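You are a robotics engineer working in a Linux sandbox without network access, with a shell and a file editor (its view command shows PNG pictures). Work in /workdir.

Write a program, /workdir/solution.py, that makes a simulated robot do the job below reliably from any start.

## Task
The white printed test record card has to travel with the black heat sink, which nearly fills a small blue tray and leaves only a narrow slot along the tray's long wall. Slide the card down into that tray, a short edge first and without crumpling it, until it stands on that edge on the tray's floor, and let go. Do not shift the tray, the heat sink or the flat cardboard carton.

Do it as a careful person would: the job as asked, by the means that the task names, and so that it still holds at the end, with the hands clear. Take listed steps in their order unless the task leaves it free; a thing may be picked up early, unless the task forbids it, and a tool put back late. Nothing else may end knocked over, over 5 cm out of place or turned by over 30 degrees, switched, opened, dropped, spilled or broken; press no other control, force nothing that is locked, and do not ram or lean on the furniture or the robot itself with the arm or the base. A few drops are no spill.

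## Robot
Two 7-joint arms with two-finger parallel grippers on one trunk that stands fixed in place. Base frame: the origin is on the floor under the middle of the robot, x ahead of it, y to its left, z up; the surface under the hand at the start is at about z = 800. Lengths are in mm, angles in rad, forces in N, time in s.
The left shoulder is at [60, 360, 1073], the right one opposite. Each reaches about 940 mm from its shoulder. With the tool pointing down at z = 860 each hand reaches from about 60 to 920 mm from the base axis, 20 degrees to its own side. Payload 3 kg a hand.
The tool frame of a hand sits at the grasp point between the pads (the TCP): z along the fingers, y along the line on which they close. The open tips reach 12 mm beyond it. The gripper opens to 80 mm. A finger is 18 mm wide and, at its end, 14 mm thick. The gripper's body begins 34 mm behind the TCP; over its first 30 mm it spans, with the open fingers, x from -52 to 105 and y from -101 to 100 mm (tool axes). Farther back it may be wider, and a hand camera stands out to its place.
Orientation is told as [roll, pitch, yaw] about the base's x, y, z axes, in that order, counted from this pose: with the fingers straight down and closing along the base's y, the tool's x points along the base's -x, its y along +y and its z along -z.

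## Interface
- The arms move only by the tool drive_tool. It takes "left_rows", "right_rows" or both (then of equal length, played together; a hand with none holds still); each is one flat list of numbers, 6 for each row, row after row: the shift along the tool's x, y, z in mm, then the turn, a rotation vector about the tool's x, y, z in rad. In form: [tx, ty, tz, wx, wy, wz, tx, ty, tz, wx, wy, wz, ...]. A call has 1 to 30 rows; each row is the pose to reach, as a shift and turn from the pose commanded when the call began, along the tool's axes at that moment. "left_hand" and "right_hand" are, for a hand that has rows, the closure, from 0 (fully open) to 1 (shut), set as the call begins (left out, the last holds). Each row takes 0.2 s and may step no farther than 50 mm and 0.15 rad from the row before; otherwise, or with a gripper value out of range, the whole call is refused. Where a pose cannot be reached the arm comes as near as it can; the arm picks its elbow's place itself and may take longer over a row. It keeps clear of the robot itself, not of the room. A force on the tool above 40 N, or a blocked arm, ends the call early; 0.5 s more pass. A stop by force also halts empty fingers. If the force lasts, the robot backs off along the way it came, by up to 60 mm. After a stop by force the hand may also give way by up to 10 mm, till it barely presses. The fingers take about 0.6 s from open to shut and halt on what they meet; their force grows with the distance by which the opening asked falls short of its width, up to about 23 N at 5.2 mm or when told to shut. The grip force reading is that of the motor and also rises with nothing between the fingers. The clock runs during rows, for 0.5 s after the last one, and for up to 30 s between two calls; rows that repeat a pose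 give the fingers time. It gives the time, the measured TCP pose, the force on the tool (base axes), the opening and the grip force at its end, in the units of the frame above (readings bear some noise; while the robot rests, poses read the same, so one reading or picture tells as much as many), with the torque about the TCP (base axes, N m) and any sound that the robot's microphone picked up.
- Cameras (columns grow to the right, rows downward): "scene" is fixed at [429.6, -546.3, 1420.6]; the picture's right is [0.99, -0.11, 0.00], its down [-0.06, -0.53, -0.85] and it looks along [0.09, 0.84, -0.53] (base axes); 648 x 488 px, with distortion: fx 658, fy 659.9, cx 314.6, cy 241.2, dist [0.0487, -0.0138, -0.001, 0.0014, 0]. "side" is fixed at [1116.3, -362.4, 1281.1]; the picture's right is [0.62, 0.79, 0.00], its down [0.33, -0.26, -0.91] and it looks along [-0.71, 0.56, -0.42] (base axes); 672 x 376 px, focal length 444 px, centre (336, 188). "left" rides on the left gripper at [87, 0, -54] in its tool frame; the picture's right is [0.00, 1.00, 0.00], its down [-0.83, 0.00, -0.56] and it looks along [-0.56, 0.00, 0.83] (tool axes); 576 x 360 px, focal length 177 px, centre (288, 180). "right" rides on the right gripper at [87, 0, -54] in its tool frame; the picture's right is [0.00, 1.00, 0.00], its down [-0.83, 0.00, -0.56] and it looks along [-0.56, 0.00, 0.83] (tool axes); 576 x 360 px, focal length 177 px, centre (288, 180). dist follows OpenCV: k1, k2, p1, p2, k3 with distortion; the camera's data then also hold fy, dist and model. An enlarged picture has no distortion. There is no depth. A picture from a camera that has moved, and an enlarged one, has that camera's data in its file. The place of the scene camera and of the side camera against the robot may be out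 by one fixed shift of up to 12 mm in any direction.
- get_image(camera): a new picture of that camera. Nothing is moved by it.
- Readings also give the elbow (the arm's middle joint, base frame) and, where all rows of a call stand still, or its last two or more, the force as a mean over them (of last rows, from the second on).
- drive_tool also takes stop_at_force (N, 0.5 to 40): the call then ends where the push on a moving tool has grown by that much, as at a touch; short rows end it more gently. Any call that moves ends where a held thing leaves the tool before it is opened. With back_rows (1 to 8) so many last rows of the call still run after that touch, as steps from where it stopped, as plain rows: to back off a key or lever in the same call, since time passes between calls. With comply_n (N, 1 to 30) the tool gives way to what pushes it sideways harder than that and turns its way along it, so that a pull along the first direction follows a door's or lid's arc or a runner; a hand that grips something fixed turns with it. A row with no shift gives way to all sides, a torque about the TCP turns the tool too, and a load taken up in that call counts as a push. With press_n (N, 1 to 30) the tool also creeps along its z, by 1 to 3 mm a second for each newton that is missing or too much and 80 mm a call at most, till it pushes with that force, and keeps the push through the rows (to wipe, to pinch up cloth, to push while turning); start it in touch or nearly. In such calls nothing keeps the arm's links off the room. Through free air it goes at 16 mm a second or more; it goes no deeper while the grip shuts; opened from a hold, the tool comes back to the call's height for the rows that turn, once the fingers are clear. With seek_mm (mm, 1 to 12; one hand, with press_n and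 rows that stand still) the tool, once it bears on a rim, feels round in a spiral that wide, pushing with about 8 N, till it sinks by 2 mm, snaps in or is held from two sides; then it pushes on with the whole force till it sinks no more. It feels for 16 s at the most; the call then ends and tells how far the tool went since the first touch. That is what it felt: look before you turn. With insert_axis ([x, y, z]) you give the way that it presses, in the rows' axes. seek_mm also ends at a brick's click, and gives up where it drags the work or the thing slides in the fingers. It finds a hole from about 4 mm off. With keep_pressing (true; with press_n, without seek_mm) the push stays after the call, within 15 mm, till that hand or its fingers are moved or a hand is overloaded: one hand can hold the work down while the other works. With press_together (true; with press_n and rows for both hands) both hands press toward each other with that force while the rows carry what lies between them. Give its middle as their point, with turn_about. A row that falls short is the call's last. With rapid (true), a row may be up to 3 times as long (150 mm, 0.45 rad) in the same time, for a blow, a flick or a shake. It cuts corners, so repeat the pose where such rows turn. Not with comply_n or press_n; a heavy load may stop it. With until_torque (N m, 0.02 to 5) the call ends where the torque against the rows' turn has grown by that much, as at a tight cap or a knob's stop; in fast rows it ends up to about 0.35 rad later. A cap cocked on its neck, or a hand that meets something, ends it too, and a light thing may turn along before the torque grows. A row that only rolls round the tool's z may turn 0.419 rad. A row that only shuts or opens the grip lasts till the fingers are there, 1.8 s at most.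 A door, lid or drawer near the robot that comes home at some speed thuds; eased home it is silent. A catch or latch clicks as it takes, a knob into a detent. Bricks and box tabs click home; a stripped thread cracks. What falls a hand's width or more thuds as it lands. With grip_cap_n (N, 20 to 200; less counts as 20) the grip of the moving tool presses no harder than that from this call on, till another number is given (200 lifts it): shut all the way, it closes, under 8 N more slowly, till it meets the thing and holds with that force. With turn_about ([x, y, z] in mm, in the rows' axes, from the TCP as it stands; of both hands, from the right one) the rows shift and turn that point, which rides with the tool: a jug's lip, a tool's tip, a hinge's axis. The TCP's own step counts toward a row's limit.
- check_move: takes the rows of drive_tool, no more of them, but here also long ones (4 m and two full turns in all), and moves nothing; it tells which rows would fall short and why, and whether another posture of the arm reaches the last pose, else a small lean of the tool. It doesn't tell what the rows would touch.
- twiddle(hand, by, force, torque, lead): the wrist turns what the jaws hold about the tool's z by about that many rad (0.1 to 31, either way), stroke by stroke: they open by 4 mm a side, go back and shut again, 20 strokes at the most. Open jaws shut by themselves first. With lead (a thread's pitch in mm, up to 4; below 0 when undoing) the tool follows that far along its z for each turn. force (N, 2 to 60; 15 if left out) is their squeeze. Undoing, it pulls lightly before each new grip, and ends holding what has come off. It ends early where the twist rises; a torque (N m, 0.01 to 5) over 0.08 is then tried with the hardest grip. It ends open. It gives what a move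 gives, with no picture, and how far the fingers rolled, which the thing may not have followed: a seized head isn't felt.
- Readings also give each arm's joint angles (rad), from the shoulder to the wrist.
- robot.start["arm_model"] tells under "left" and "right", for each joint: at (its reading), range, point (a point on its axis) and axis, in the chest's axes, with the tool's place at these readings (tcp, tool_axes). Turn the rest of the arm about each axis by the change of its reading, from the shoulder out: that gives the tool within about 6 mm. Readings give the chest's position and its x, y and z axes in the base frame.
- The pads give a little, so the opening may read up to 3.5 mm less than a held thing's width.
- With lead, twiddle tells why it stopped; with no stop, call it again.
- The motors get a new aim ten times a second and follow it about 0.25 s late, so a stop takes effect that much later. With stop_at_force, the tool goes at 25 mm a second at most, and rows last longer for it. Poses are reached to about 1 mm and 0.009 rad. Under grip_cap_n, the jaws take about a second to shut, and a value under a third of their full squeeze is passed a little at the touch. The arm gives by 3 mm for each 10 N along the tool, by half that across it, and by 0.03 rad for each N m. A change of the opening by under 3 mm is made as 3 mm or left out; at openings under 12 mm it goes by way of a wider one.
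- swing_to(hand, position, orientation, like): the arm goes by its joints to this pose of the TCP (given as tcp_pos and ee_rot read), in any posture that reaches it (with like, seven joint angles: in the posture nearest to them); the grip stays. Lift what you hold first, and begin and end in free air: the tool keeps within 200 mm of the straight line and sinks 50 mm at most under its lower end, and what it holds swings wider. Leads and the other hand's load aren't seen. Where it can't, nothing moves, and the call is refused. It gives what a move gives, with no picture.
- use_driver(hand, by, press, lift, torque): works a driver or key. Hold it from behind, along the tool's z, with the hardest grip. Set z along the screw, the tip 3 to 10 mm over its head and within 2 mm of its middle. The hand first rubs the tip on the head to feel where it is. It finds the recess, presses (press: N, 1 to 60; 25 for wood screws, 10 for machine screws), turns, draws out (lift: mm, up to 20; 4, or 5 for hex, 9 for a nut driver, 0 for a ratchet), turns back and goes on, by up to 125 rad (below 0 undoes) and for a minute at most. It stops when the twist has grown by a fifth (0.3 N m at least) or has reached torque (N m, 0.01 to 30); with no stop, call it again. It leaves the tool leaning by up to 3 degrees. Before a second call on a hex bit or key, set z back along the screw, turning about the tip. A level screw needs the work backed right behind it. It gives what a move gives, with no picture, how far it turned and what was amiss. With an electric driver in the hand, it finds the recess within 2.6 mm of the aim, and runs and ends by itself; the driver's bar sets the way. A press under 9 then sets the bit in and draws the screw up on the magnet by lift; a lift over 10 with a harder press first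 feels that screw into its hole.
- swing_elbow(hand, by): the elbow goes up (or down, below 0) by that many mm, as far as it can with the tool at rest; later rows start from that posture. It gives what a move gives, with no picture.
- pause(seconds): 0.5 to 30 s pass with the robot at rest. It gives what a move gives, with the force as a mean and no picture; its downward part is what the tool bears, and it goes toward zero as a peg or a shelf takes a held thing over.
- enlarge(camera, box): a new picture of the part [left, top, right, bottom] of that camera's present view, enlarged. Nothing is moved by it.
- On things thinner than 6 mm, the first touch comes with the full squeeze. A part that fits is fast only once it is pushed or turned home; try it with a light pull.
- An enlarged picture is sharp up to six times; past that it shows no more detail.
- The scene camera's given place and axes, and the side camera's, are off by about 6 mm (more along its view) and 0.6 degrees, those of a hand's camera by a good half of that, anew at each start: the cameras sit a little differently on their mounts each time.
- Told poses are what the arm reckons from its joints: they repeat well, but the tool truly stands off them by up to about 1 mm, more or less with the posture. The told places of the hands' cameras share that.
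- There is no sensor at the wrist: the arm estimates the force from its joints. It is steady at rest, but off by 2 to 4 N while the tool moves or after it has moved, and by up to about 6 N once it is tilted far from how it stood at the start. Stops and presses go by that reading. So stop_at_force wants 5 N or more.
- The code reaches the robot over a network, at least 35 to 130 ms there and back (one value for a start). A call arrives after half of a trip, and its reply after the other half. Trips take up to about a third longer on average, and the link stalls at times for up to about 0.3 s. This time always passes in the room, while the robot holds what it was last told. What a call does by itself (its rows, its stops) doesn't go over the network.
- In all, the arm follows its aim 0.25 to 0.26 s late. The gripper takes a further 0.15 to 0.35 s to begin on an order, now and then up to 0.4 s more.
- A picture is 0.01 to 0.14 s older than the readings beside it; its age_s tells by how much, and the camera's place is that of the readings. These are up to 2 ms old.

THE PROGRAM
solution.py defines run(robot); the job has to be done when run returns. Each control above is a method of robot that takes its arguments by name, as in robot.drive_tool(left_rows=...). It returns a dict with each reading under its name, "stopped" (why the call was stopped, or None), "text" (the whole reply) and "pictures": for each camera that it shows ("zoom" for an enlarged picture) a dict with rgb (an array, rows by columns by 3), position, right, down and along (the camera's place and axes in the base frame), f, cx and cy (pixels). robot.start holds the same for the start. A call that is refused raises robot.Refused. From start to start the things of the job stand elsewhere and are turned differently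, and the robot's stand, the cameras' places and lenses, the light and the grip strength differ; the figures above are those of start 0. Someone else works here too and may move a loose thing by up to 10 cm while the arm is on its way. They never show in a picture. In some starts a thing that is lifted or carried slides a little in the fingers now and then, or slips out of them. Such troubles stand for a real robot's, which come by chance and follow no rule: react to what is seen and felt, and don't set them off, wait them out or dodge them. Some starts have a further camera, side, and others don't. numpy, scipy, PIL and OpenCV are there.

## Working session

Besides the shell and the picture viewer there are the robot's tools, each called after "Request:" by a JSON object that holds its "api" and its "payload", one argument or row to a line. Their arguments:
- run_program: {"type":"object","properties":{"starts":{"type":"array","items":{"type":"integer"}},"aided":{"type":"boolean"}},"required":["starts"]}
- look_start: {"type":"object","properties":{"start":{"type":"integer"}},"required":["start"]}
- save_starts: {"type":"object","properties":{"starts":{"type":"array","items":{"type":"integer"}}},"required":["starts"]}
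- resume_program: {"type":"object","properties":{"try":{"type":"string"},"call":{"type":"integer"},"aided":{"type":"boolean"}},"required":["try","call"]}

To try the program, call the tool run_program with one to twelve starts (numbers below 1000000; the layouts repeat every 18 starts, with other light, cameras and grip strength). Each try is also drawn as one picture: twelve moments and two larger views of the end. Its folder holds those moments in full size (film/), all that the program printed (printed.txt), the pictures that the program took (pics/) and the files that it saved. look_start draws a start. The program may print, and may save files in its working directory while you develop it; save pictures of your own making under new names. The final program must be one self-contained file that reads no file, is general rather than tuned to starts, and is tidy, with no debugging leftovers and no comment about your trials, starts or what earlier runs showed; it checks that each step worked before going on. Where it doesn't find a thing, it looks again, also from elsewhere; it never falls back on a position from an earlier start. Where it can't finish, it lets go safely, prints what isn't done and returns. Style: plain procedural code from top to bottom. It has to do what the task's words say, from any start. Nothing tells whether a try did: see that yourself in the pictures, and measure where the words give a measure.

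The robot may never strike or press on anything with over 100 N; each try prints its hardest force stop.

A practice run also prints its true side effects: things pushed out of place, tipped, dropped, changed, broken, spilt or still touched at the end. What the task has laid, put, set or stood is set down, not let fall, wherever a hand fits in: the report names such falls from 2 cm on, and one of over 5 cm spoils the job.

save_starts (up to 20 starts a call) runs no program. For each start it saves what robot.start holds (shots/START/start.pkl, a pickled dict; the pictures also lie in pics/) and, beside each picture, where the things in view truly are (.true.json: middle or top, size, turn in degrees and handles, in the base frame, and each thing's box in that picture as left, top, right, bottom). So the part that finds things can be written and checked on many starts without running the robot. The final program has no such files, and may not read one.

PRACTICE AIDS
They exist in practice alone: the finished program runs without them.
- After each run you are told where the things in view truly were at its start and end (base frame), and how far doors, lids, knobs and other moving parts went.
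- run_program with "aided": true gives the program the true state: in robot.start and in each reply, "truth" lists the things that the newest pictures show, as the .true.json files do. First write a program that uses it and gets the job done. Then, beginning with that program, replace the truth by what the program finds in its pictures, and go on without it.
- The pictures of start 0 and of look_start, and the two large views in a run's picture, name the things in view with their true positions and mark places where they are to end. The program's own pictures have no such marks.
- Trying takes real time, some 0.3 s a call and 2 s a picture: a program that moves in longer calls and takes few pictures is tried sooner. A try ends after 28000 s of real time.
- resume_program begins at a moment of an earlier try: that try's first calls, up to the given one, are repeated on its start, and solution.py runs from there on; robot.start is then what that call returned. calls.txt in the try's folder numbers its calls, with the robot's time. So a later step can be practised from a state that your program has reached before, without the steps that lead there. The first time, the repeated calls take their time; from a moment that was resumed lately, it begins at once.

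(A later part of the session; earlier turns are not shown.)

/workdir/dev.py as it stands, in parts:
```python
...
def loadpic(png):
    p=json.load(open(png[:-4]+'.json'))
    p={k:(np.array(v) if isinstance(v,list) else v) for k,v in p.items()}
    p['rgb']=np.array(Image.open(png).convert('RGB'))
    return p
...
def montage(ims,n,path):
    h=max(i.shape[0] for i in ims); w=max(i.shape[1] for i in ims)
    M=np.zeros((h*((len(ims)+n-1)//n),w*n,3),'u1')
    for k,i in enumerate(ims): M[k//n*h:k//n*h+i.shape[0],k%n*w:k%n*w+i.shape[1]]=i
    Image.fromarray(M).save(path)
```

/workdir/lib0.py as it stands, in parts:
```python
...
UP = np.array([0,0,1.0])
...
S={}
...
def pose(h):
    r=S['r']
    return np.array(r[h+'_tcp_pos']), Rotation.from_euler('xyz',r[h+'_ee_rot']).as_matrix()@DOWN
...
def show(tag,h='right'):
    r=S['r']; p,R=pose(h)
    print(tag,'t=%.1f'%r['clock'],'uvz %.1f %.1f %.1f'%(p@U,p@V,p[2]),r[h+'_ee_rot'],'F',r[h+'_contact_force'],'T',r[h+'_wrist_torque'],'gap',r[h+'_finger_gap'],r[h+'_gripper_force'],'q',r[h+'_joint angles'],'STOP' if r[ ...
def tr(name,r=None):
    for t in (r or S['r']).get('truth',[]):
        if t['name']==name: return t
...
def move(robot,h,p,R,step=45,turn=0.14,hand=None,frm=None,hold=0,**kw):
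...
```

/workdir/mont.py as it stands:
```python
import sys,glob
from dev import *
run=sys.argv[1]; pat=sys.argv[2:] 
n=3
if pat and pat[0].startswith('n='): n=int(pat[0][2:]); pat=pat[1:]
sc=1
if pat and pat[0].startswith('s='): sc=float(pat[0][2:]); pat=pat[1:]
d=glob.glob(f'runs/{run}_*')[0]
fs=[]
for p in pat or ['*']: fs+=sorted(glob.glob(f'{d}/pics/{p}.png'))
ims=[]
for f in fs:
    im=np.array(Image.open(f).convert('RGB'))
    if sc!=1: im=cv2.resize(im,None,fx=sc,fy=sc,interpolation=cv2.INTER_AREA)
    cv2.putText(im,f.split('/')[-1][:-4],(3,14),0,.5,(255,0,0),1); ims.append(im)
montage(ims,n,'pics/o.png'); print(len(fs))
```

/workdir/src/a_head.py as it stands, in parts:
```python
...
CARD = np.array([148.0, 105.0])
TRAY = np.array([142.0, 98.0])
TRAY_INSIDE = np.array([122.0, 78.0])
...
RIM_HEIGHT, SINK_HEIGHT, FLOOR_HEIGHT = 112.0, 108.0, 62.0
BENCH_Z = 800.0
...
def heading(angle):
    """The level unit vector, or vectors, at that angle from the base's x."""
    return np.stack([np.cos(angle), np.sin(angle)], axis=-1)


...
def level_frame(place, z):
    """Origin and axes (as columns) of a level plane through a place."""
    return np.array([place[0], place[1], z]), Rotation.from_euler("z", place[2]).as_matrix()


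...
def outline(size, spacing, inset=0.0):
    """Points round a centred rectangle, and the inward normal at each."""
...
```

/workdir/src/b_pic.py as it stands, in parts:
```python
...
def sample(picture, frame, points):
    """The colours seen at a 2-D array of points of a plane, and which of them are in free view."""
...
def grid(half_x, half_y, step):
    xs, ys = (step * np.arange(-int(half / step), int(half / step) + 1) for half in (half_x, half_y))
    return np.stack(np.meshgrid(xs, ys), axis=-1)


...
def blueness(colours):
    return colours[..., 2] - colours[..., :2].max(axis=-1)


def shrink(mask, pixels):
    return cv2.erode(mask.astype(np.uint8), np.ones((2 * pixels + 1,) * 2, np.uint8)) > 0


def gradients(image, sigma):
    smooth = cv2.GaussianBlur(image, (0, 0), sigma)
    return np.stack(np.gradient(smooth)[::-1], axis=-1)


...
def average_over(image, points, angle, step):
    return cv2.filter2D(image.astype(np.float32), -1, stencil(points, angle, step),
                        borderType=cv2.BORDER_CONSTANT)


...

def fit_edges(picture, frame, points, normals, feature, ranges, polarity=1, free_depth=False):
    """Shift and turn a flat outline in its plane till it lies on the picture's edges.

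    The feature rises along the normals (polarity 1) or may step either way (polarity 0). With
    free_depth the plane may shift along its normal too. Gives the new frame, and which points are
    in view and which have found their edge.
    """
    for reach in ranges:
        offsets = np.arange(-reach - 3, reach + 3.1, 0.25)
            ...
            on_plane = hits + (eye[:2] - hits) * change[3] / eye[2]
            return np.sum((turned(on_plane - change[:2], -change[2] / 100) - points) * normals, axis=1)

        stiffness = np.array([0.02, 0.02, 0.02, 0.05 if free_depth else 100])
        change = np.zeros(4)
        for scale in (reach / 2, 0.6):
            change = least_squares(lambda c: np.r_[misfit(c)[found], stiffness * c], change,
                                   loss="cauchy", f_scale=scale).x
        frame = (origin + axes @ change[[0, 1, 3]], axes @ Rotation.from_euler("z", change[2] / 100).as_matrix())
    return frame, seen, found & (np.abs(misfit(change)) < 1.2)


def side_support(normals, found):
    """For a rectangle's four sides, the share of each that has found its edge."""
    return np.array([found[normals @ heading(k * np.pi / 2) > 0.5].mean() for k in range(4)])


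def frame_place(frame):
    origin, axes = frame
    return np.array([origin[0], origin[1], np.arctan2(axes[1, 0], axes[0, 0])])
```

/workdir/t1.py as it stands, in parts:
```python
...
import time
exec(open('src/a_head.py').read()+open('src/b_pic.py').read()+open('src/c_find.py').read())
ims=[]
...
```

```bash
cd /workdir; head -32 runs/005_start0/printed.txt | cut -c1-200; cp -r runs/005_start0 runs/005a_x; python3 mont.py 005a n=3 '*zoom' '04?_right' '03[3-9]_right'
```

```text
  drive e1.0/0.002 l t=2.2 uvz 212.5 482.7 1050.0 [ 0.     0.085 -0.785] F [-1.1, -2.4, 0.9] gap 80.1 q [0.19, -0.19, 0.19, 2.32, 0.0, 1.09, -0.41] 
    [enlarge left] true card uvz 467 497 800 yaw 64 tilt 0 z [800.0, 800.0]
  drive e0.8/0.009 l t=4.3 uvz -21.9 586.9 1129.6 [-0.009 -0.005  0.   ] F [0.8, -0.8, -0.8] gap 80.1 q [-0.13, -0.68, -0.07, 2.55, -0.04, 1.27, -0.17] 
  drive e0.7/0.005 r t=6.3 uvz 462.1 497.7 989.3 [ 0.002  0.078 -0.784] F [0.3, 0.8, 0.9] gap 80.1 q [0.48, 0.66, 0.08, 1.31, 0.03, 1.19, 1.32] 
    [get_image right] true card uvz 467 497 800 yaw 64 tilt 0 z [800.0, 800.0]
    lying card uv 470.1 500.2 yaw 64.6
    edge v 369.9 ang -44.70 
    clutter 7 0 [(537, 678), (530, 685), (551, 678), (544, 685), (565, 678), (558, 685), (572, 685)]
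    drag right 62.0 [18.    0.   -0.52  0.  ] 14 14 tall 0
  drive e1.3/0.005 r t=11.1 uvz 463.6 516.0 842.4 [0.005 0.004 0.608] F [0.6, 0.0, 1.0] gap 62.0 q [0.39, 0.92, 0.24, 1.28, -0.22, 0.97, 0.06] 
    [get_image right] true card uvz 516 458 800 yaw 63 tilt 0 z [800.0, 800.0]
    lying card None
  drive e0.8/0.000 r t=12.4 uvz 463.2 515.9 873.0 [0.005 0.004 0.608] F [0.7, 0.1, 0.4] gap 62.0 q [0.39, 0.87, 0.24, 1.29, -0.21, 1.01, 0.06] 
  drive e1.0/0.005 r t=16.0 uvz 464.6 501.1 988.6 [ 0.004  0.084 -0.785] F [0.1, 1.2, -0.6] gap 80.1 q [0.49, 0.68, 0.06, 1.29, 0.04, 1.19, 1.31] 
    [get_image right] true card uvz 528 449 800 yaw 63 tilt 0 z [800.0, 800.0]
    lying card uv 530.5 453.1 yaw 63.7
    edge v 370.4 ang -44.77 
    clutter 7 0 [(537, 678), (530, 685), (551, 678), (544, 685), (565, 678), (558, 685), (572, 685)]
    drag right 62.0 [18.    0.   -0.79  0.  ] 10 10 tall 0
  drive e0.5/0.004 r t=20.2 uvz 524.8 469.8 843.1 [0.    0.003 0.33 ] F [-0.1, 0.7, 0.5] gap 62.0 q [0.33, 0.81, 0.17, 1.47, -0.16, 0.88, 0.22] 
    [get_image right] true card uvz 528 449 800 yaw 63 tilt 0 z [800.0, 800.0]
    lying card uv 526.8 452.4 yaw 63.5
  drive e0.8/0.005 r t=21.3 uvz 525.5 469.9 820.9 [-0.003 -0.002  0.321] F [0.3, 0.0, -0.1] gap 62.0 q [0.34, 0.85, 0.16, 1.46, -0.16, 0.84, 0.23] 
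  drive e8.2/0.003 r t=22.8 uvz 525.1 469.8 812.9 [-0.002  0.     0.323] F [1.0, -0.4, 1.5] gap 62.0 q [0.34, 0.86, 0.16, 1.46, -0.16, 0.83, 0.23] stopped in row 4 (right hand): the force on the tool 
    [get_image right] true card uvz 528 449 800 yaw 63 tilt 0 z [800.0, 800.0]
    lying card uv 526.7 453.0 yaw 63.5
  drive e1.9/0.007 r t=24.3 uvz 525.2 472.0 812.6 [ 0.    -0.007  0.332] F [-2.9, -1.7, 16.7] gap 61.8 q [0.34, 0.87, 0.16, 1.45, -0.16, 0.83, 0.22] 
  drive e3.3/0.009 r t=26.7 uvz 527.5 421.7 812.7 [ 0.002 -0.009  0.009] F [5.2, 5.5, 16.1] gap 61.6 q [0.35, 0.73, 0.09, 1.7, -0.1, 0.71, 0.49] 
  drive e12.4/0.013 r t=27.9 uvz 527.1 417.1 831.2 [0.    0.004 0.005] F [1.5, 0.2, 0.3] gap 62.0 q [0.35, 0.68, 0.1, 1.72, -0.09, 0.74, 0.48] 
  drive e1.5/0.009 r t=30.7 uvz 522.4 401.5 990.0 [-0.005  0.087 -0.79 ] F [1.2, 1.6, 0.8] gap 80.1 q [0.39, 0.41, 0.03, 1.71, 0.08, 1.06, 1.17] 
    [get_image right] true card uvz 524 398 800 yaw 50 tilt 0 z [800.0, 800.0]
    lying card uv 526.0 401.1 yaw 50.1
8
```

View /workdir/pics/o.png

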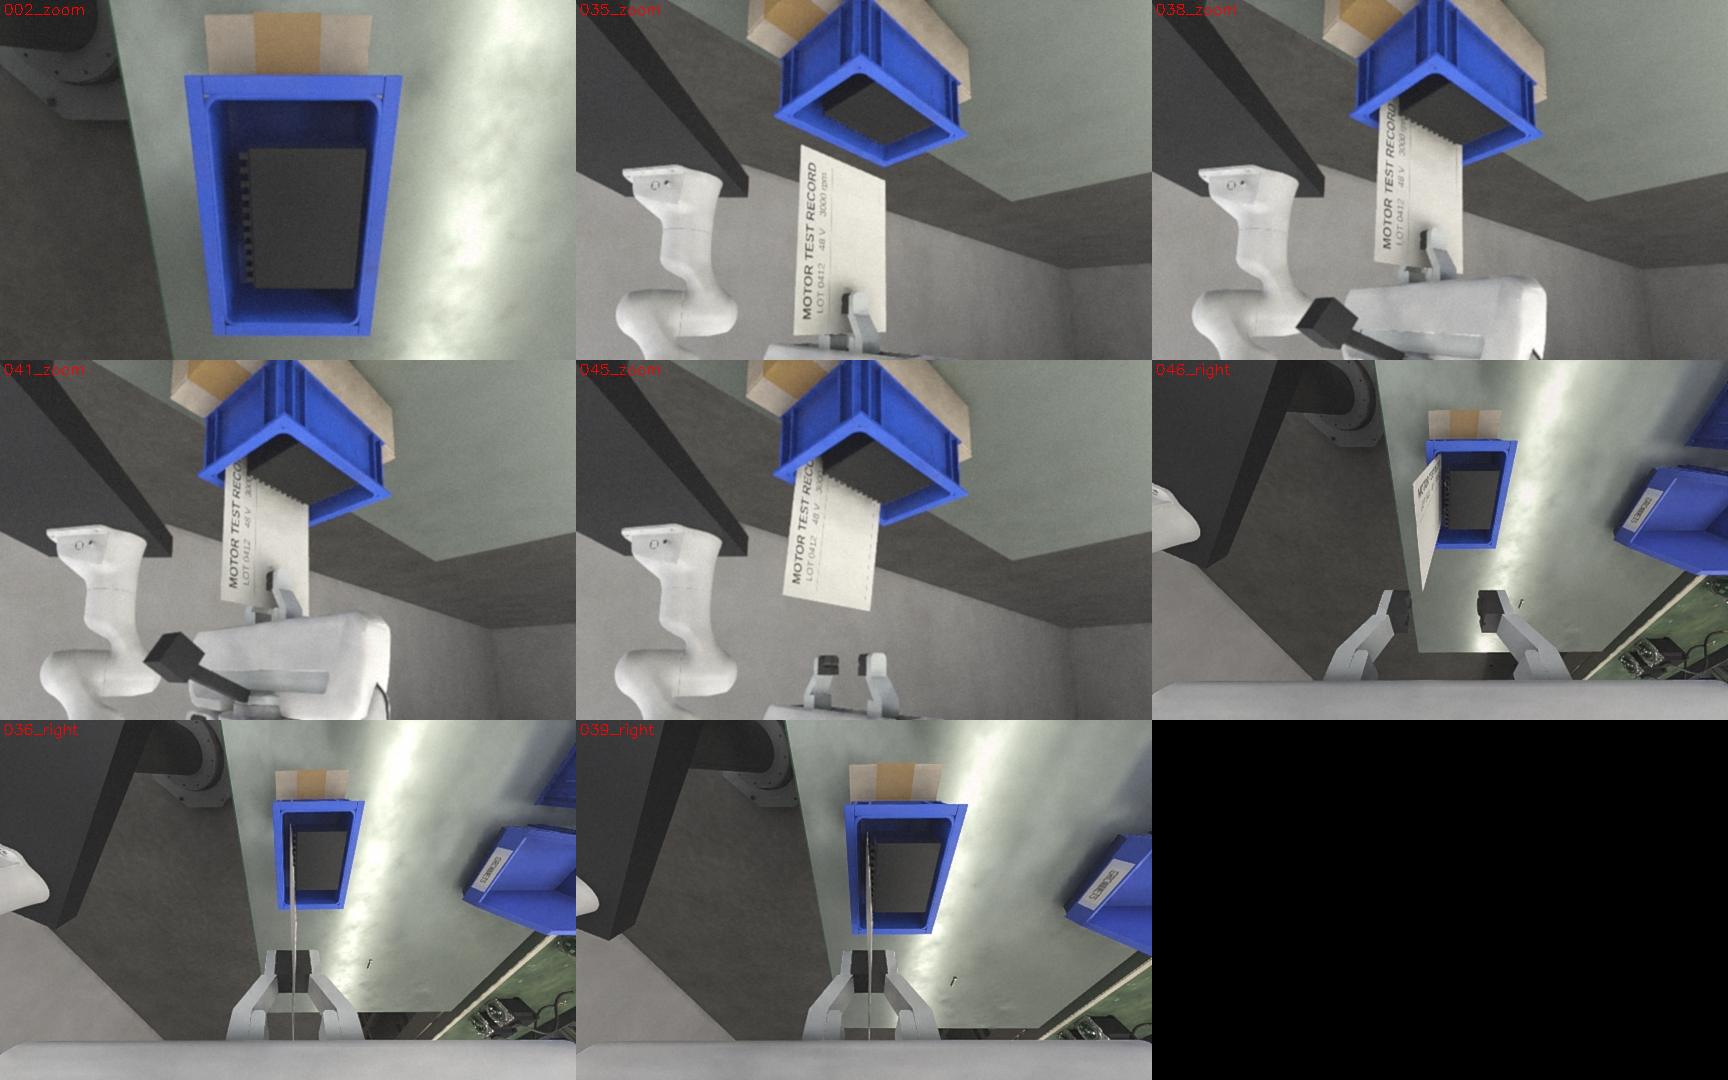

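```bash
cd /workdir; rm -r runs/005a_x; cat > lib.py <<'E'
from dev import *
import dev
for n in ['a_head','b_pic','c_find','d_move','e_drag','f_grasp']+(['g_insert'] if glob.glob('src/g_insert.py') else []): exec(open('/workdir/src/'+n+'.py').read())
def lp(f):
    p=loadpic(f); p['free']=np.ones(p['rgb'].shape[:2],'u1'); return p
E
python3 - <<'E'
from lib import *
ims=[]
for f,t in [('runs/005_start0/pics/002_zoom.png',(483,200)),('runs/005_start16/pics/002_zoom.png',(686,121)),('runs/005_start0/pics/035_zoom.png',(483,200))]:
    p=lp(f); fr=level_frame([*t,-np.pi/4],912)
    c,_=sample(p,fr,grid(85,62,0.3)); ims.append(np.clip(c*1.3,0,255).astype('u1')[::-1])
    for ax,name in ((0,'x'),(1,'y')):
        o=np.arange(-85,85,.25); 
        pts=np.stack([o,o*0],-1)[None]+np.array([[0,s] for s in range(-20,21,2)])[:,None]
        if ax: pts=pts[...,::-1]
        c,_=sample(p,fr,pts); b=c[...,2].mean(0); bl=blueness(c).mean(0)
        for nm,v in (('B',b),('bl',bl)):
            g=np.gradient(cv2.GaussianBlur(v[None],(0,0),2)[0],.25)
            pk=[(o[i],round(float(g[i]))) for i in range(1,len(g)-1) if abs(g[i])>3 and abs(g[i])>=abs(g[i-1]) and abs(g[i])>abs(g[i+1])]
            print(name,nm,' '.join('%.2f:%d'%q for q in pk))
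montage(ims,3,'pics/o.png')
E
```

```text
x B -69.25:63 -59.25:-73 -39.00:-6 -37.75:4 41.50:3 58.25:9 64.00:20 74.50:-28
x bl -69.25:72 -59.00:-37 -38.50:-11 40.00:10 54.50:3 57.75:5 60.25:4 64.25:6 74.25:-36
y B -75.25:25 -47.75:40 -40.50:-3 -37.75:-28 -34.25:-25 -30.75:-4 -23.75:-5 -21.50:4 -19.50:4 37.50:-8 41.00:60 51.00:-22 71.25:4 74.75:4 78.75:4 79.75:3 82.50:4
y bl -76.75:-4 -74.75:3 -47.75:45 -34.25:-15 -24.75:-5 38.00:9 40.75:28 50.75:-45
x B -73.75:63 -63.50:-69 -43.25:-7 -41.75:3 51.25:5 55.00:6 57.25:6 61.00:22 71.50:-24
x bl -74.00:69 -63.50:-36 -42.75:-10 36.75:10 55.75:4 61.25:7 71.00:-34
y B -43.75:35 -35.25:7 -33.50:-25 -30.75:-26 -27.00:-8 -19.75:-4 -17.50:5 -15.00:4 42.50:-14 46.50:58 56.75:-16 71.50:3
y bl -44.00:40 -30.75:-15 -27.00:-6 -20.25:-4 46.00:28 56.25:-42
x B -83.50:4 -68.25:26 -57.75:-55 -40.75:5 37.25:8 52.25:3 55.00:3 67.75:12 78.75:-19
x bl -83.75:4 -69.00:8 -57.75:-23 38.00:8 67.75:4 78.75:-15
y B -80.50:3 -74.50:-33 -52.00:26 -40.50:-8 -33.25:-4 -30.25:-5 -27.25:-3 -20.75:-13 38.25:54 48.75:-17 53.25:4 58.50:-3 61.00:-4 65.25:-5 78.00:7 81.25:-9
y bl -52.25:18 -20.00:-12 38.00:29 49.25:-4 65.25:-3 71.25:-7 73.75:-6 80.25:-24
```

View /workdir/pics/o.png

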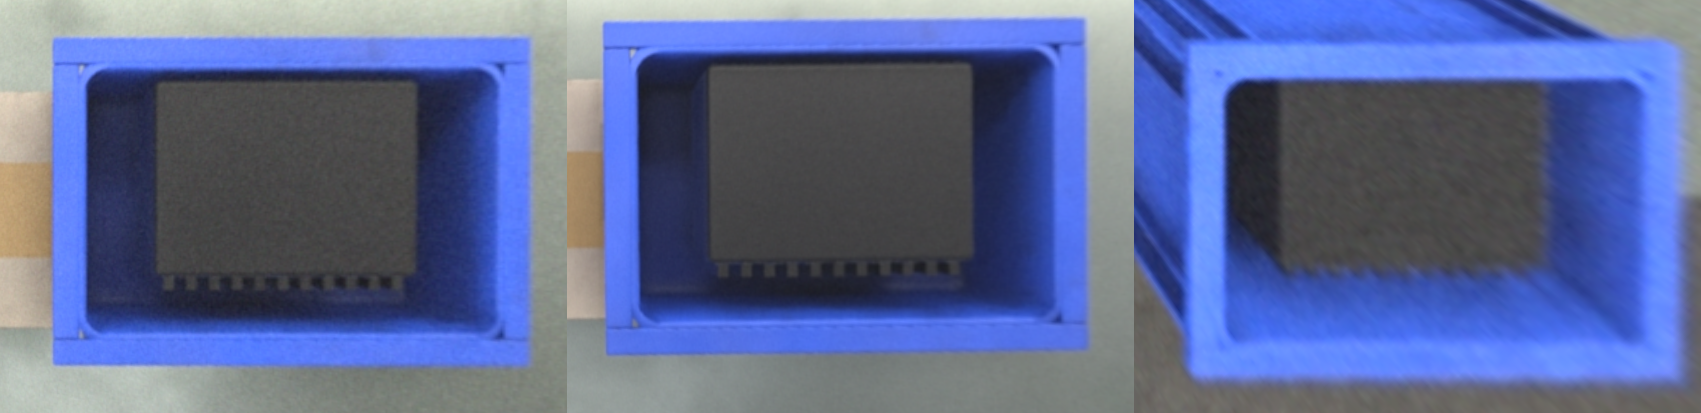

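```bash
cd /workdir; python3 - <<'E'
s=open('src/b_pic.py').read()
s=s.replace('''def shrink(''','''def bright_blue(colours):
    return colours[..., 2] - 0.6 * colours[..., :2].max(axis=-1)


def shrink(''')
s=s.replace('''def fit_edges(''','''def moved_frame(frame, shift, angle):
    origin, axes = frame
    return origin + axes @ shift, axes @ Rotation.from_euler("z", angle).as_matrix()


def match_edges(picture, frame, points, normals, feature, reach, angles):
    """The frame, shifted within `reach` and turned by one of the angles, in which most of a flat
    outline lies on edges at which the feature rises along its normals."""
    step = 1.5
    half = np.linalg.norm(points, axis=1).max() + reach
    plane = grid(half, half, step)
    colours, free = sample(picture, frame, plane)
    slope = gradients(feature(colours), 1.0) * shrink(free, 2)[..., None]
    best = -np.inf, frame
    for angle in angles:
        score = 0
        for turn in np.arange(4) * np.pi / 2:
            side = points[normals @ heading(turn) > 0.5]
            if len(side):
                rise = np.tanh(np.maximum(slope @ heading(angle + turn), 0) / 8)
                score = score + len(side) * average_over(rise, side, angle, step)
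        score[np.abs(plane).max(axis=-1) > reach] = 0
        cell = np.unravel_index(score.argmax(), score.shape)
        if score[cell] > best[0]:
            best = score[cell], moved_frame(frame, np.r_[plane[cell], 0], angle)
    return best[1]


def fit_edges(''')
s=s.replace('''        frame = (origin + axes @ change[[0, 1, 3]], axes @ Rotation.from_euler("z", change[2] / 100).as_matrix())''','''        frame = moved_frame(frame, change[[0, 1, 3]], change[2] / 100)''')
open('src/b_pic.py','w').write(s)
E
cat > src/g_insert.py <<'E'
# ---------------------------------------------------------------- standing the card in the slot

def fit_tray(picture, guess):
    """The frame of the tray's rim as this picture has it, or None where it is not near the guess."""
    outer, inner = outline(TRAY, 3.0, inset=3), outline(TRAY_INSIDE, 3.0, inset=11)
    points, normals = np.r_[outer[0], inner[0]], np.r_[outer[1], -inner[1]]
    frame = level_frame(guess, BENCH_Z + RIM_HEIGHT)
    frame = match_edges(picture, frame, points, normals, bright_blue, 25, np.radians(np.arange(-6, 7, 1.5)))
    frame, _, found = fit_edges(picture, frame, points, normals, bright_blue, (3, 2, 1.5), free_depth=True)
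    support = np.sort(side_support(normals, found))
    print('    tray support',support.round(2),'dz %.1f'%(frame[0][2]-912))
    if support[0] < 0.15 or support.mean() < 0.4 or abs(frame[0][2] - BENCH_Z - RIM_HEIGHT) > 12:
        return None
    return frame


def fit_upright_card(picture, guess, reach, swing, hidden=0.0):
    """The frame of an upright card (x down its length) as this picture has it, or None.

    Its lowest `hidden` mm are inside the tray."""
    points, normals = outline(CARD, 3.0, inset=3)
    shown = points[:, 0] <= CARD[0] / 2 - hidden
    points, normals = points[shown], normals[shown]
    frame = match_edges(picture, guess, points, normals, whiteness, reach, np.arange(-swing, swing + 0.01, 0.025))
    frame, _, found = fit_edges(picture, frame, points, normals, whiteness, (3, 2, 1.5), free_depth=not hidden)
    print('    card support',[round(found[normals @ heading(k * np.pi / 2) > 0.5].mean(),2) for k in range(4) if (normals @ heading(k * np.pi / 2) > 0.5).any()])
    if found.mean() < 0.4:
        return None
    return frame
E
python3 - <<'E'
from lib import *
import time
np.set_printoptions(suppress=True,precision=1)
uv=lambda p: np.array([p@U,p@V,p[2]])
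for f,t in [('runs/005_start0/pics/002_zoom.png',(483,200)),('runs/005_start16/pics/002_zoom.png',(686,121))]:
    fr=fit_tray(lp(f),np.r_[t,-np.pi/4]); print(uv(fr[0]-[*t,912]),np.degrees(frame_place(fr)[2]))
for n,c,h in [('035',(197,453,1013),0),('038',(199,452,958),60),('041',(197,452,942),75)]:
    p=lp(f'runs/005_start0/pics/{n}_zoom.png'); t0=time.time()
    fr=fit_tray(p,np.r_[483,200,-np.pi/4]); e=uv(fr[0]-[483,200,912]); print(e,np.degrees(frame_place(fr)[2]))
    C=c[0]*U+c[1]*V+[0,0,c[2]]
    cf=fit_upright_card(p,(C+10*U+[0,0,5],np.stack([-UP if 0 else np.array([0,0,-1.]),U,np.cross([0,0,-1.],U)],1)),30,0.3,h)
    print('  card',uv(cf[0]-C),'rel',uv(cf[0]-C)-e,np.degrees(cf[1][:,0]@U),time.time()-t0)
E
```

```text
    tray support [1. 1. 1. 1.] dz 1.6
[1.9 1.6 1.6] -45.0742011534382
    tray support [1. 1. 1. 1.] dz 4.0
[-2.7  6.2  4. ] -44.48398519124151
    tray support [0.9 0.9 1.  1. ] dz 4.8
[-1.6  4.1  4.8] -45.01522914366153
    card support [np.float64(0.63), np.float64(1.0), np.float64(1.0), np.float64(1.0)]
  card [-2.   3.   3.3] rel [-0.4 -1.1 -1.6] 0.9666515141387626 0.38223838806152344
    tray support [0.6 0.6 1.  1. ] dz 5.3
[-2.2  4.2  5.3] -45.028349833255824
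    card support [np.float64(0.71), np.float64(0.0), np.float64(1.0)]
  card [3.8 0.  3.7] rel [ 6.  -4.2 -1.6] 1.0966404962738907 0.3411693572998047
    tray support [0.6 0.7 0.9 1. ] dz 5.2
[-2.1  4.2  5.2] -44.908518460211994
    card support [np.float64(0.83), np.float64(0.0), np.float64(1.0)]
  card [3.2 0.  2.9] rel [ 5.3 -4.2 -2.3] 0.8429212105418195 0.3272995948791504
```

```bash
cd /workdir; sed -n 38,43p runs/005_start0/calls.txt; cat > e4.py <<'E'
def run(robot):
    S['r']=robot.start; show('begin')
    p,R=pose('right')
    prev=(p,R)
    for k in range(1,10):
        move(robot,'right',p-UP*k,R,frm=prev,hold=2); prev=(p-UP*k,R); show('down %d'%k)
        print([l for l in S['r']['text'].split('\n') if not l.startswith(('left','right','chest','clock'))])
        if k>3:
            r=robot.get_image(camera='left'); print('   ',tr('test record card',r))
        if S['r']['right_contact_force'][2]>7: break
    move(robot,'right',prev[0],R,frm=prev,hand=0.5,hold=5)
    move(robot,'right',p+UP*70,R,step=15)
E
cat lib0.py e4.py > solution.py
```

```text
38 61.9 s get_image
```

Request:
{"api": "resume_program", "payload": {
  "try": "005_start0",
  "call": 40,
  "aided": true
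}}

```text
refused: call: 1 to 38 in that try
```

```bash
cd /workdir; tail -12 runs/005_start0/calls.txt
```

```text
27 53.5 s drive_tool
28 53.5 s enlarge
29 53.6 s get_image
30 56.2 s drive_tool
31 56.3 s enlarge
32 56.4 s get_image
33 58.2 s drive_tool
34 58.3 s enlarge
35 60.1 s drive_tool
36 61.7 s drive_tool
37 61.8 s enlarge
38 61.9 s get_image
```

Request:
{"api": "resume_program", "payload": {
  "try": "005_start0",
  "call": 33,
  "aided": true
}}

```text
start 0: the program ran to its end; ended at 76 s after 17 calls; force stops 0; side effects: none; picture: runs/006_start0/film.png
truly, at the start (base frame, mm): test record card middle [682.0, 21.0, 800.0], turned 64.0 degrees; small box top [483.0, 200.0, 862.0], turned -45.0 degrees; heat sink middle [488.0, 205.0, 885.0], turned -45.0 degrees; small blue tray middle [483.0, 200.0, 885.0], turned -45.0 degrees; flat carton middle [481.0, 198.0, 829.0], turned -45.0 degrees; parts bin middle [813.0, 467.0, 863.0], turned -45.0 degrees
truly, at the end (base frame, mm): test record card middle [448.0, 171.0, 933.0], turned 45.0 degrees; small box top [483.0, 200.0, 862.0], turned -45.0 degrees; heat sink middle [488.0, 205.0, 885.0], turned -45.0 degrees; small blue tray middle [483.0, 200.0, 885.0], turned -45.0 degrees; flat carton middle [481.0, 198.0, 829.0], turned -45.0 degrees; blue screw tray middle [686.0, 615.0, 831.0], turned -45.0 degrees
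 gap 0.0 23.0 q [1.121, 0.449, -0.223, 1.66, 0.113, 1.042, 1.646]  
down 1 t=59.4 uvz 200.0 451.4 993.8 [0.004, 0.002, -0.784] F [0.2, -0.1, 0.9] T [0.02, 0.0, 0.02] gap 0.0 23.5 q [1.121, 0.449, -0.223, 1.663, 0.113, 1.038, 1.646]  
[]
down 2 t=60.6 uvz 200.0 451.2 992.9 [0.004, 0.002, -0.784] F [0.4, 0.5, 1.4] T [-0.11, 0.07, 0.08] gap 0.0 23.3 q [1.121, 0.449, -0.223, 1.663, 0.113, 1.037, 1.646]  
[]
down 3 t=61.8 uvz 200.0 451.2 991.9 [0.004, 0.002, -0.784] F [-0.3, 0.8, 1.7] T [-0.09, 0.06, 0.05] gap 0.0 23.2 q [1.121, 0.45, -0.222, 1.665, 0.113, 1.035, 1.646]  
[]
down 4 t=63.0 uvz 199.8 451.5 991.2 [0.004, 0.002, -0.784] F [-0.1, 0.7, 1.2] T [-0.2, 0.02, -0.02] gap 0.0 22.6 q [1.121, 0.45, -0.222, 1.665, 0.115, 1.033, 1.646]  
[]
    {'name': 'test record card', 'centre': [459.0, 180.0, 938.0], 'size': [148.0, 105.0, 0.0], 'yaw': -3.0, 'tilt': 90, 'foot_top_z': [863.0, 1012.0]}
down 5 t=64.3 uvz 200.0 451.5 989.9 [0.004, 0.002, -0.784] F [0.6, 0.6, 1.2] T [-0.08, 0.05, -0.01] gap 0.0 22.9 q [1.121, 0.452, -0.222, 1.667, 0.115, 1.031, 1.646]  
[]
    {'name': 'test record card', 'centre': [458.0, 180.0, 937.0], 'size': [148.0, 105.0, 0.0], 'yaw': -2.0, 'tilt': 90, 'foot_top_z': [862.0, 1011.0]}
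down 6 t=65.6 uvz 200.1 451.6 989.5 [0.004, 0.003, -0.784] F [1.1, 0.6, 2.8] T [-0.16, 0.14, 0.06] gap 0.0 23.1 q [1.119, 0.452, -0.222, 1.667, 0.115, 1.03, 1.644]  
[]
    {'name': 'test record card', 'centre': [459.0, 180.0, 936.0], 'size': [148.0, 105.0, 0.0], 'yaw': 9.0, 'tilt': 90, 'foot_top_z': [862.0, 1010.0]}
down 7 t=67.6 uvz 200.1 451.6 988.8 [0.005, 0.007, -0.784] F [1.3, -0.1, 5.3] T [-0.01, 0.21, 0.07] gap 0.0 23.3 q [1.117, 0.452, -0.22, 1.669, 0.119, 1.028, 1.642]  
[]
    {'name': 'test record card', 'centre': [458.0, 180.0, 936.0], 'size': [148.0, 105.0, 0.0], 'yaw': 35.0, 'tilt': 90, 'foot_top_z': [862.0, 1010.0]}
down 8 t=68.9 uvz 200.0 451.6 988.6 [0.005, 0.007, -0.784] F [1.4, 0.6, 3.9] T [-0.12, 0.09, 0.04] gap 0.0 22.6 q [1.117, 0.454, -0.22, 1.667, 0.119, 1.028, 1.642]  
[]
    {'name': 'test record card', 'centre': [458.0, 180.0, 935.0], 'size': [148.0, 105.0, 0.0], 'yaw': 34.0, 'tilt': 90, 'foot_top_z': [861.0, 1010.0]}
down 9 t=70.2 uvz 200.0 451.8 988.5 [0.005, 0.005, -0.784] F [0.9, -0.9, 10.3] T [0.1, 0.24, 0.01] gap 0.0 22.7 q [1.117, 0.454, -0.22, 1.667, 0.119, 1.028, 1.642]  
[]
    {'name': 'test record card', 'centre': [458.0, 180.0, 936.0], 'size': [148.0, 105.0, 0.0], 'yaw': 36.0, 'tilt': 90, 'foot_top_z': [862.0, 1010.0]}
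```

```bash
cd /workdir; python3 - <<'E'
from dev import *
a=np.array(Image.open('runs/006_start0/film.png').convert('RGB'))[600:]
Image.fromarray(a).save('pics/o.png')
E
```

```text
(no output)
```

View /workdir/pics/o.png

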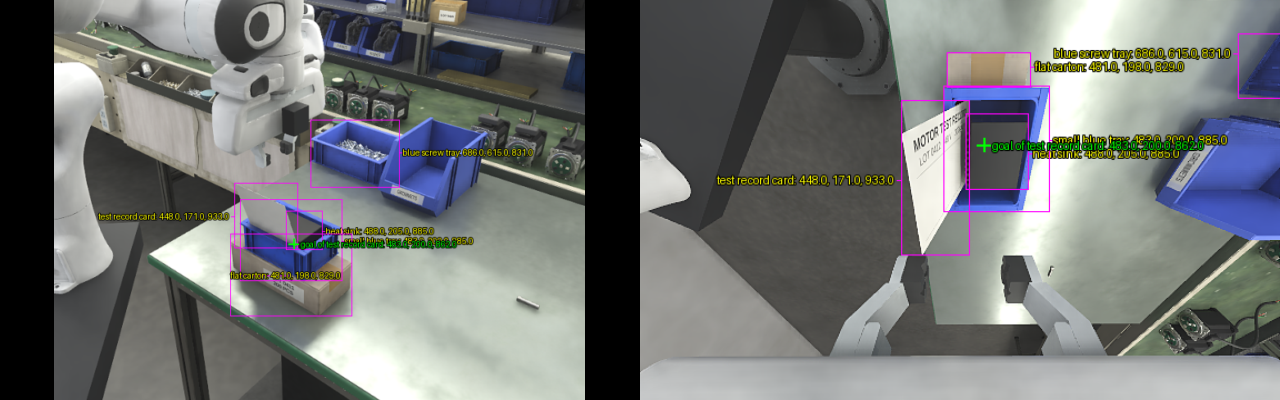

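```bash
cd /workdir; cat > e5.py <<'E'
def run(robot):
    S['r']=robot.start; show('begin')
    p,R=pose('right')
    a=0.035
    Rn=Rotation.from_rotvec(-U*a).as_matrix()@R
    print('tool z',Rn[:,2]@V)
    foot=p-UP*127+V*1.5-UP*3.5
    q=foot-Rn[:,2]*127
    move(robot,'right',q,Rn,step=1.5,hold=2); show('leaning')
    r=robot.get_image(camera='left'); print('   ',tr('test record card',r))
    move(robot,'right',q,Rn,frm=(q,Rn),hand=0.1,hold=6)
    r=robot.get_image(camera='left'); print('   ',tr('test record card',r))
    move(robot,'right',q+UP*70,Rn,step=15)
    robot.pause(seconds=5)
    r=robot.get_image(camera='left'); print('   ',tr('test record card',r),tr('heat sink',r))
E
cat lib0.py e5.py > solution.py
```

```text
(no output)
```

Request:
{"api": "resume_program", "payload": {
  "try": "005_start0",
  "call": 33,
  "aided": true
}}

```text
start 0: the program ran to its end; ended at 70 s after 7 calls; force stops 0; side effects: none; picture: runs/007_start0/film.png
truly, at the start (base frame, mm): test record card middle [682.0, 21.0, 800.0], turned 64.0 degrees; small box top [483.0, 200.0, 862.0], turned -45.0 degrees; heat sink middle [488.0, 205.0, 885.0], turned -45.0 degrees; small blue tray middle [483.0, 200.0, 885.0], turned -45.0 degrees; flat carton middle [481.0, 198.0, 829.0], turned -45.0 degrees; parts bin middle [813.0, 467.0, 863.0], turned -45.0 degrees
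truly, at the end (base frame, mm): test record card middle [471.0, 191.0, 932.0], turned -135.0 degrees; heat sink middle [488.0, 205.0, 885.0], turned -45.0 degrees; small blue tray middle [483.0, 200.0, 885.0], turned -45.0 degrees; flat carton middle [481.0, 198.0, 829.0], turned -45.0 degrees; blue screw tray middle [686.0, 615.0, 831.0], turned -45.0 degrees
begin t=58.2 uvz 200.5 451.8 994.6 [0.004, 0.002, -0.786] F [-0.3, 0.3, 1.0] T [-0.12, 0.03, 0.16] gap 0.0 23.0 q [1.121, 0.449, -0.223, 1.66, 0.113, 1.042, 1.646]  
tool z -0.030993762885214635
leaning t=60.2 uvz 200.4 457.5 991.2 [-0.031, -0.005, -0.784] F [0.4, 0.7, 0.7] T [-0.02, -0.1, -0.03] gap 0.0 23.5 q [1.112, 0.49, -0.22, 1.595, 0.115, 1.1, 1.644]  
    {'name': 'test record card', 'centre': [462.0, 182.0, 938.0], 'size': [148.0, 105.0, 0.0], 'yaw': -112.0, 'tilt': 92, 'foot_top_z': [863.0, 1013.0]}
    {'name': 'test record card', 'centre': [471.0, 191.0, 932.0], 'size': [148.0, 105.0, 0.0], 'yaw': -135.0, 'tilt': 109, 'foot_top_z': [862.0, 1002.0]}
    {'name': 'test record card', 'centre': [471.0, 191.0, 932.0], 'size': [148.0, 105.0, 0.0], 'yaw': -135.0, 'tilt': 109, 'foot_top_z': [862.0, 1002.0]} {'name': 'heat sink', 'centre': [488.0, 205.0, 885.0], 'size': [80.0, 60.0, 46.0], 'yaw': -45.0, 'tilt': 0, 'foot_top_z': [862.0, 908.0]}
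```

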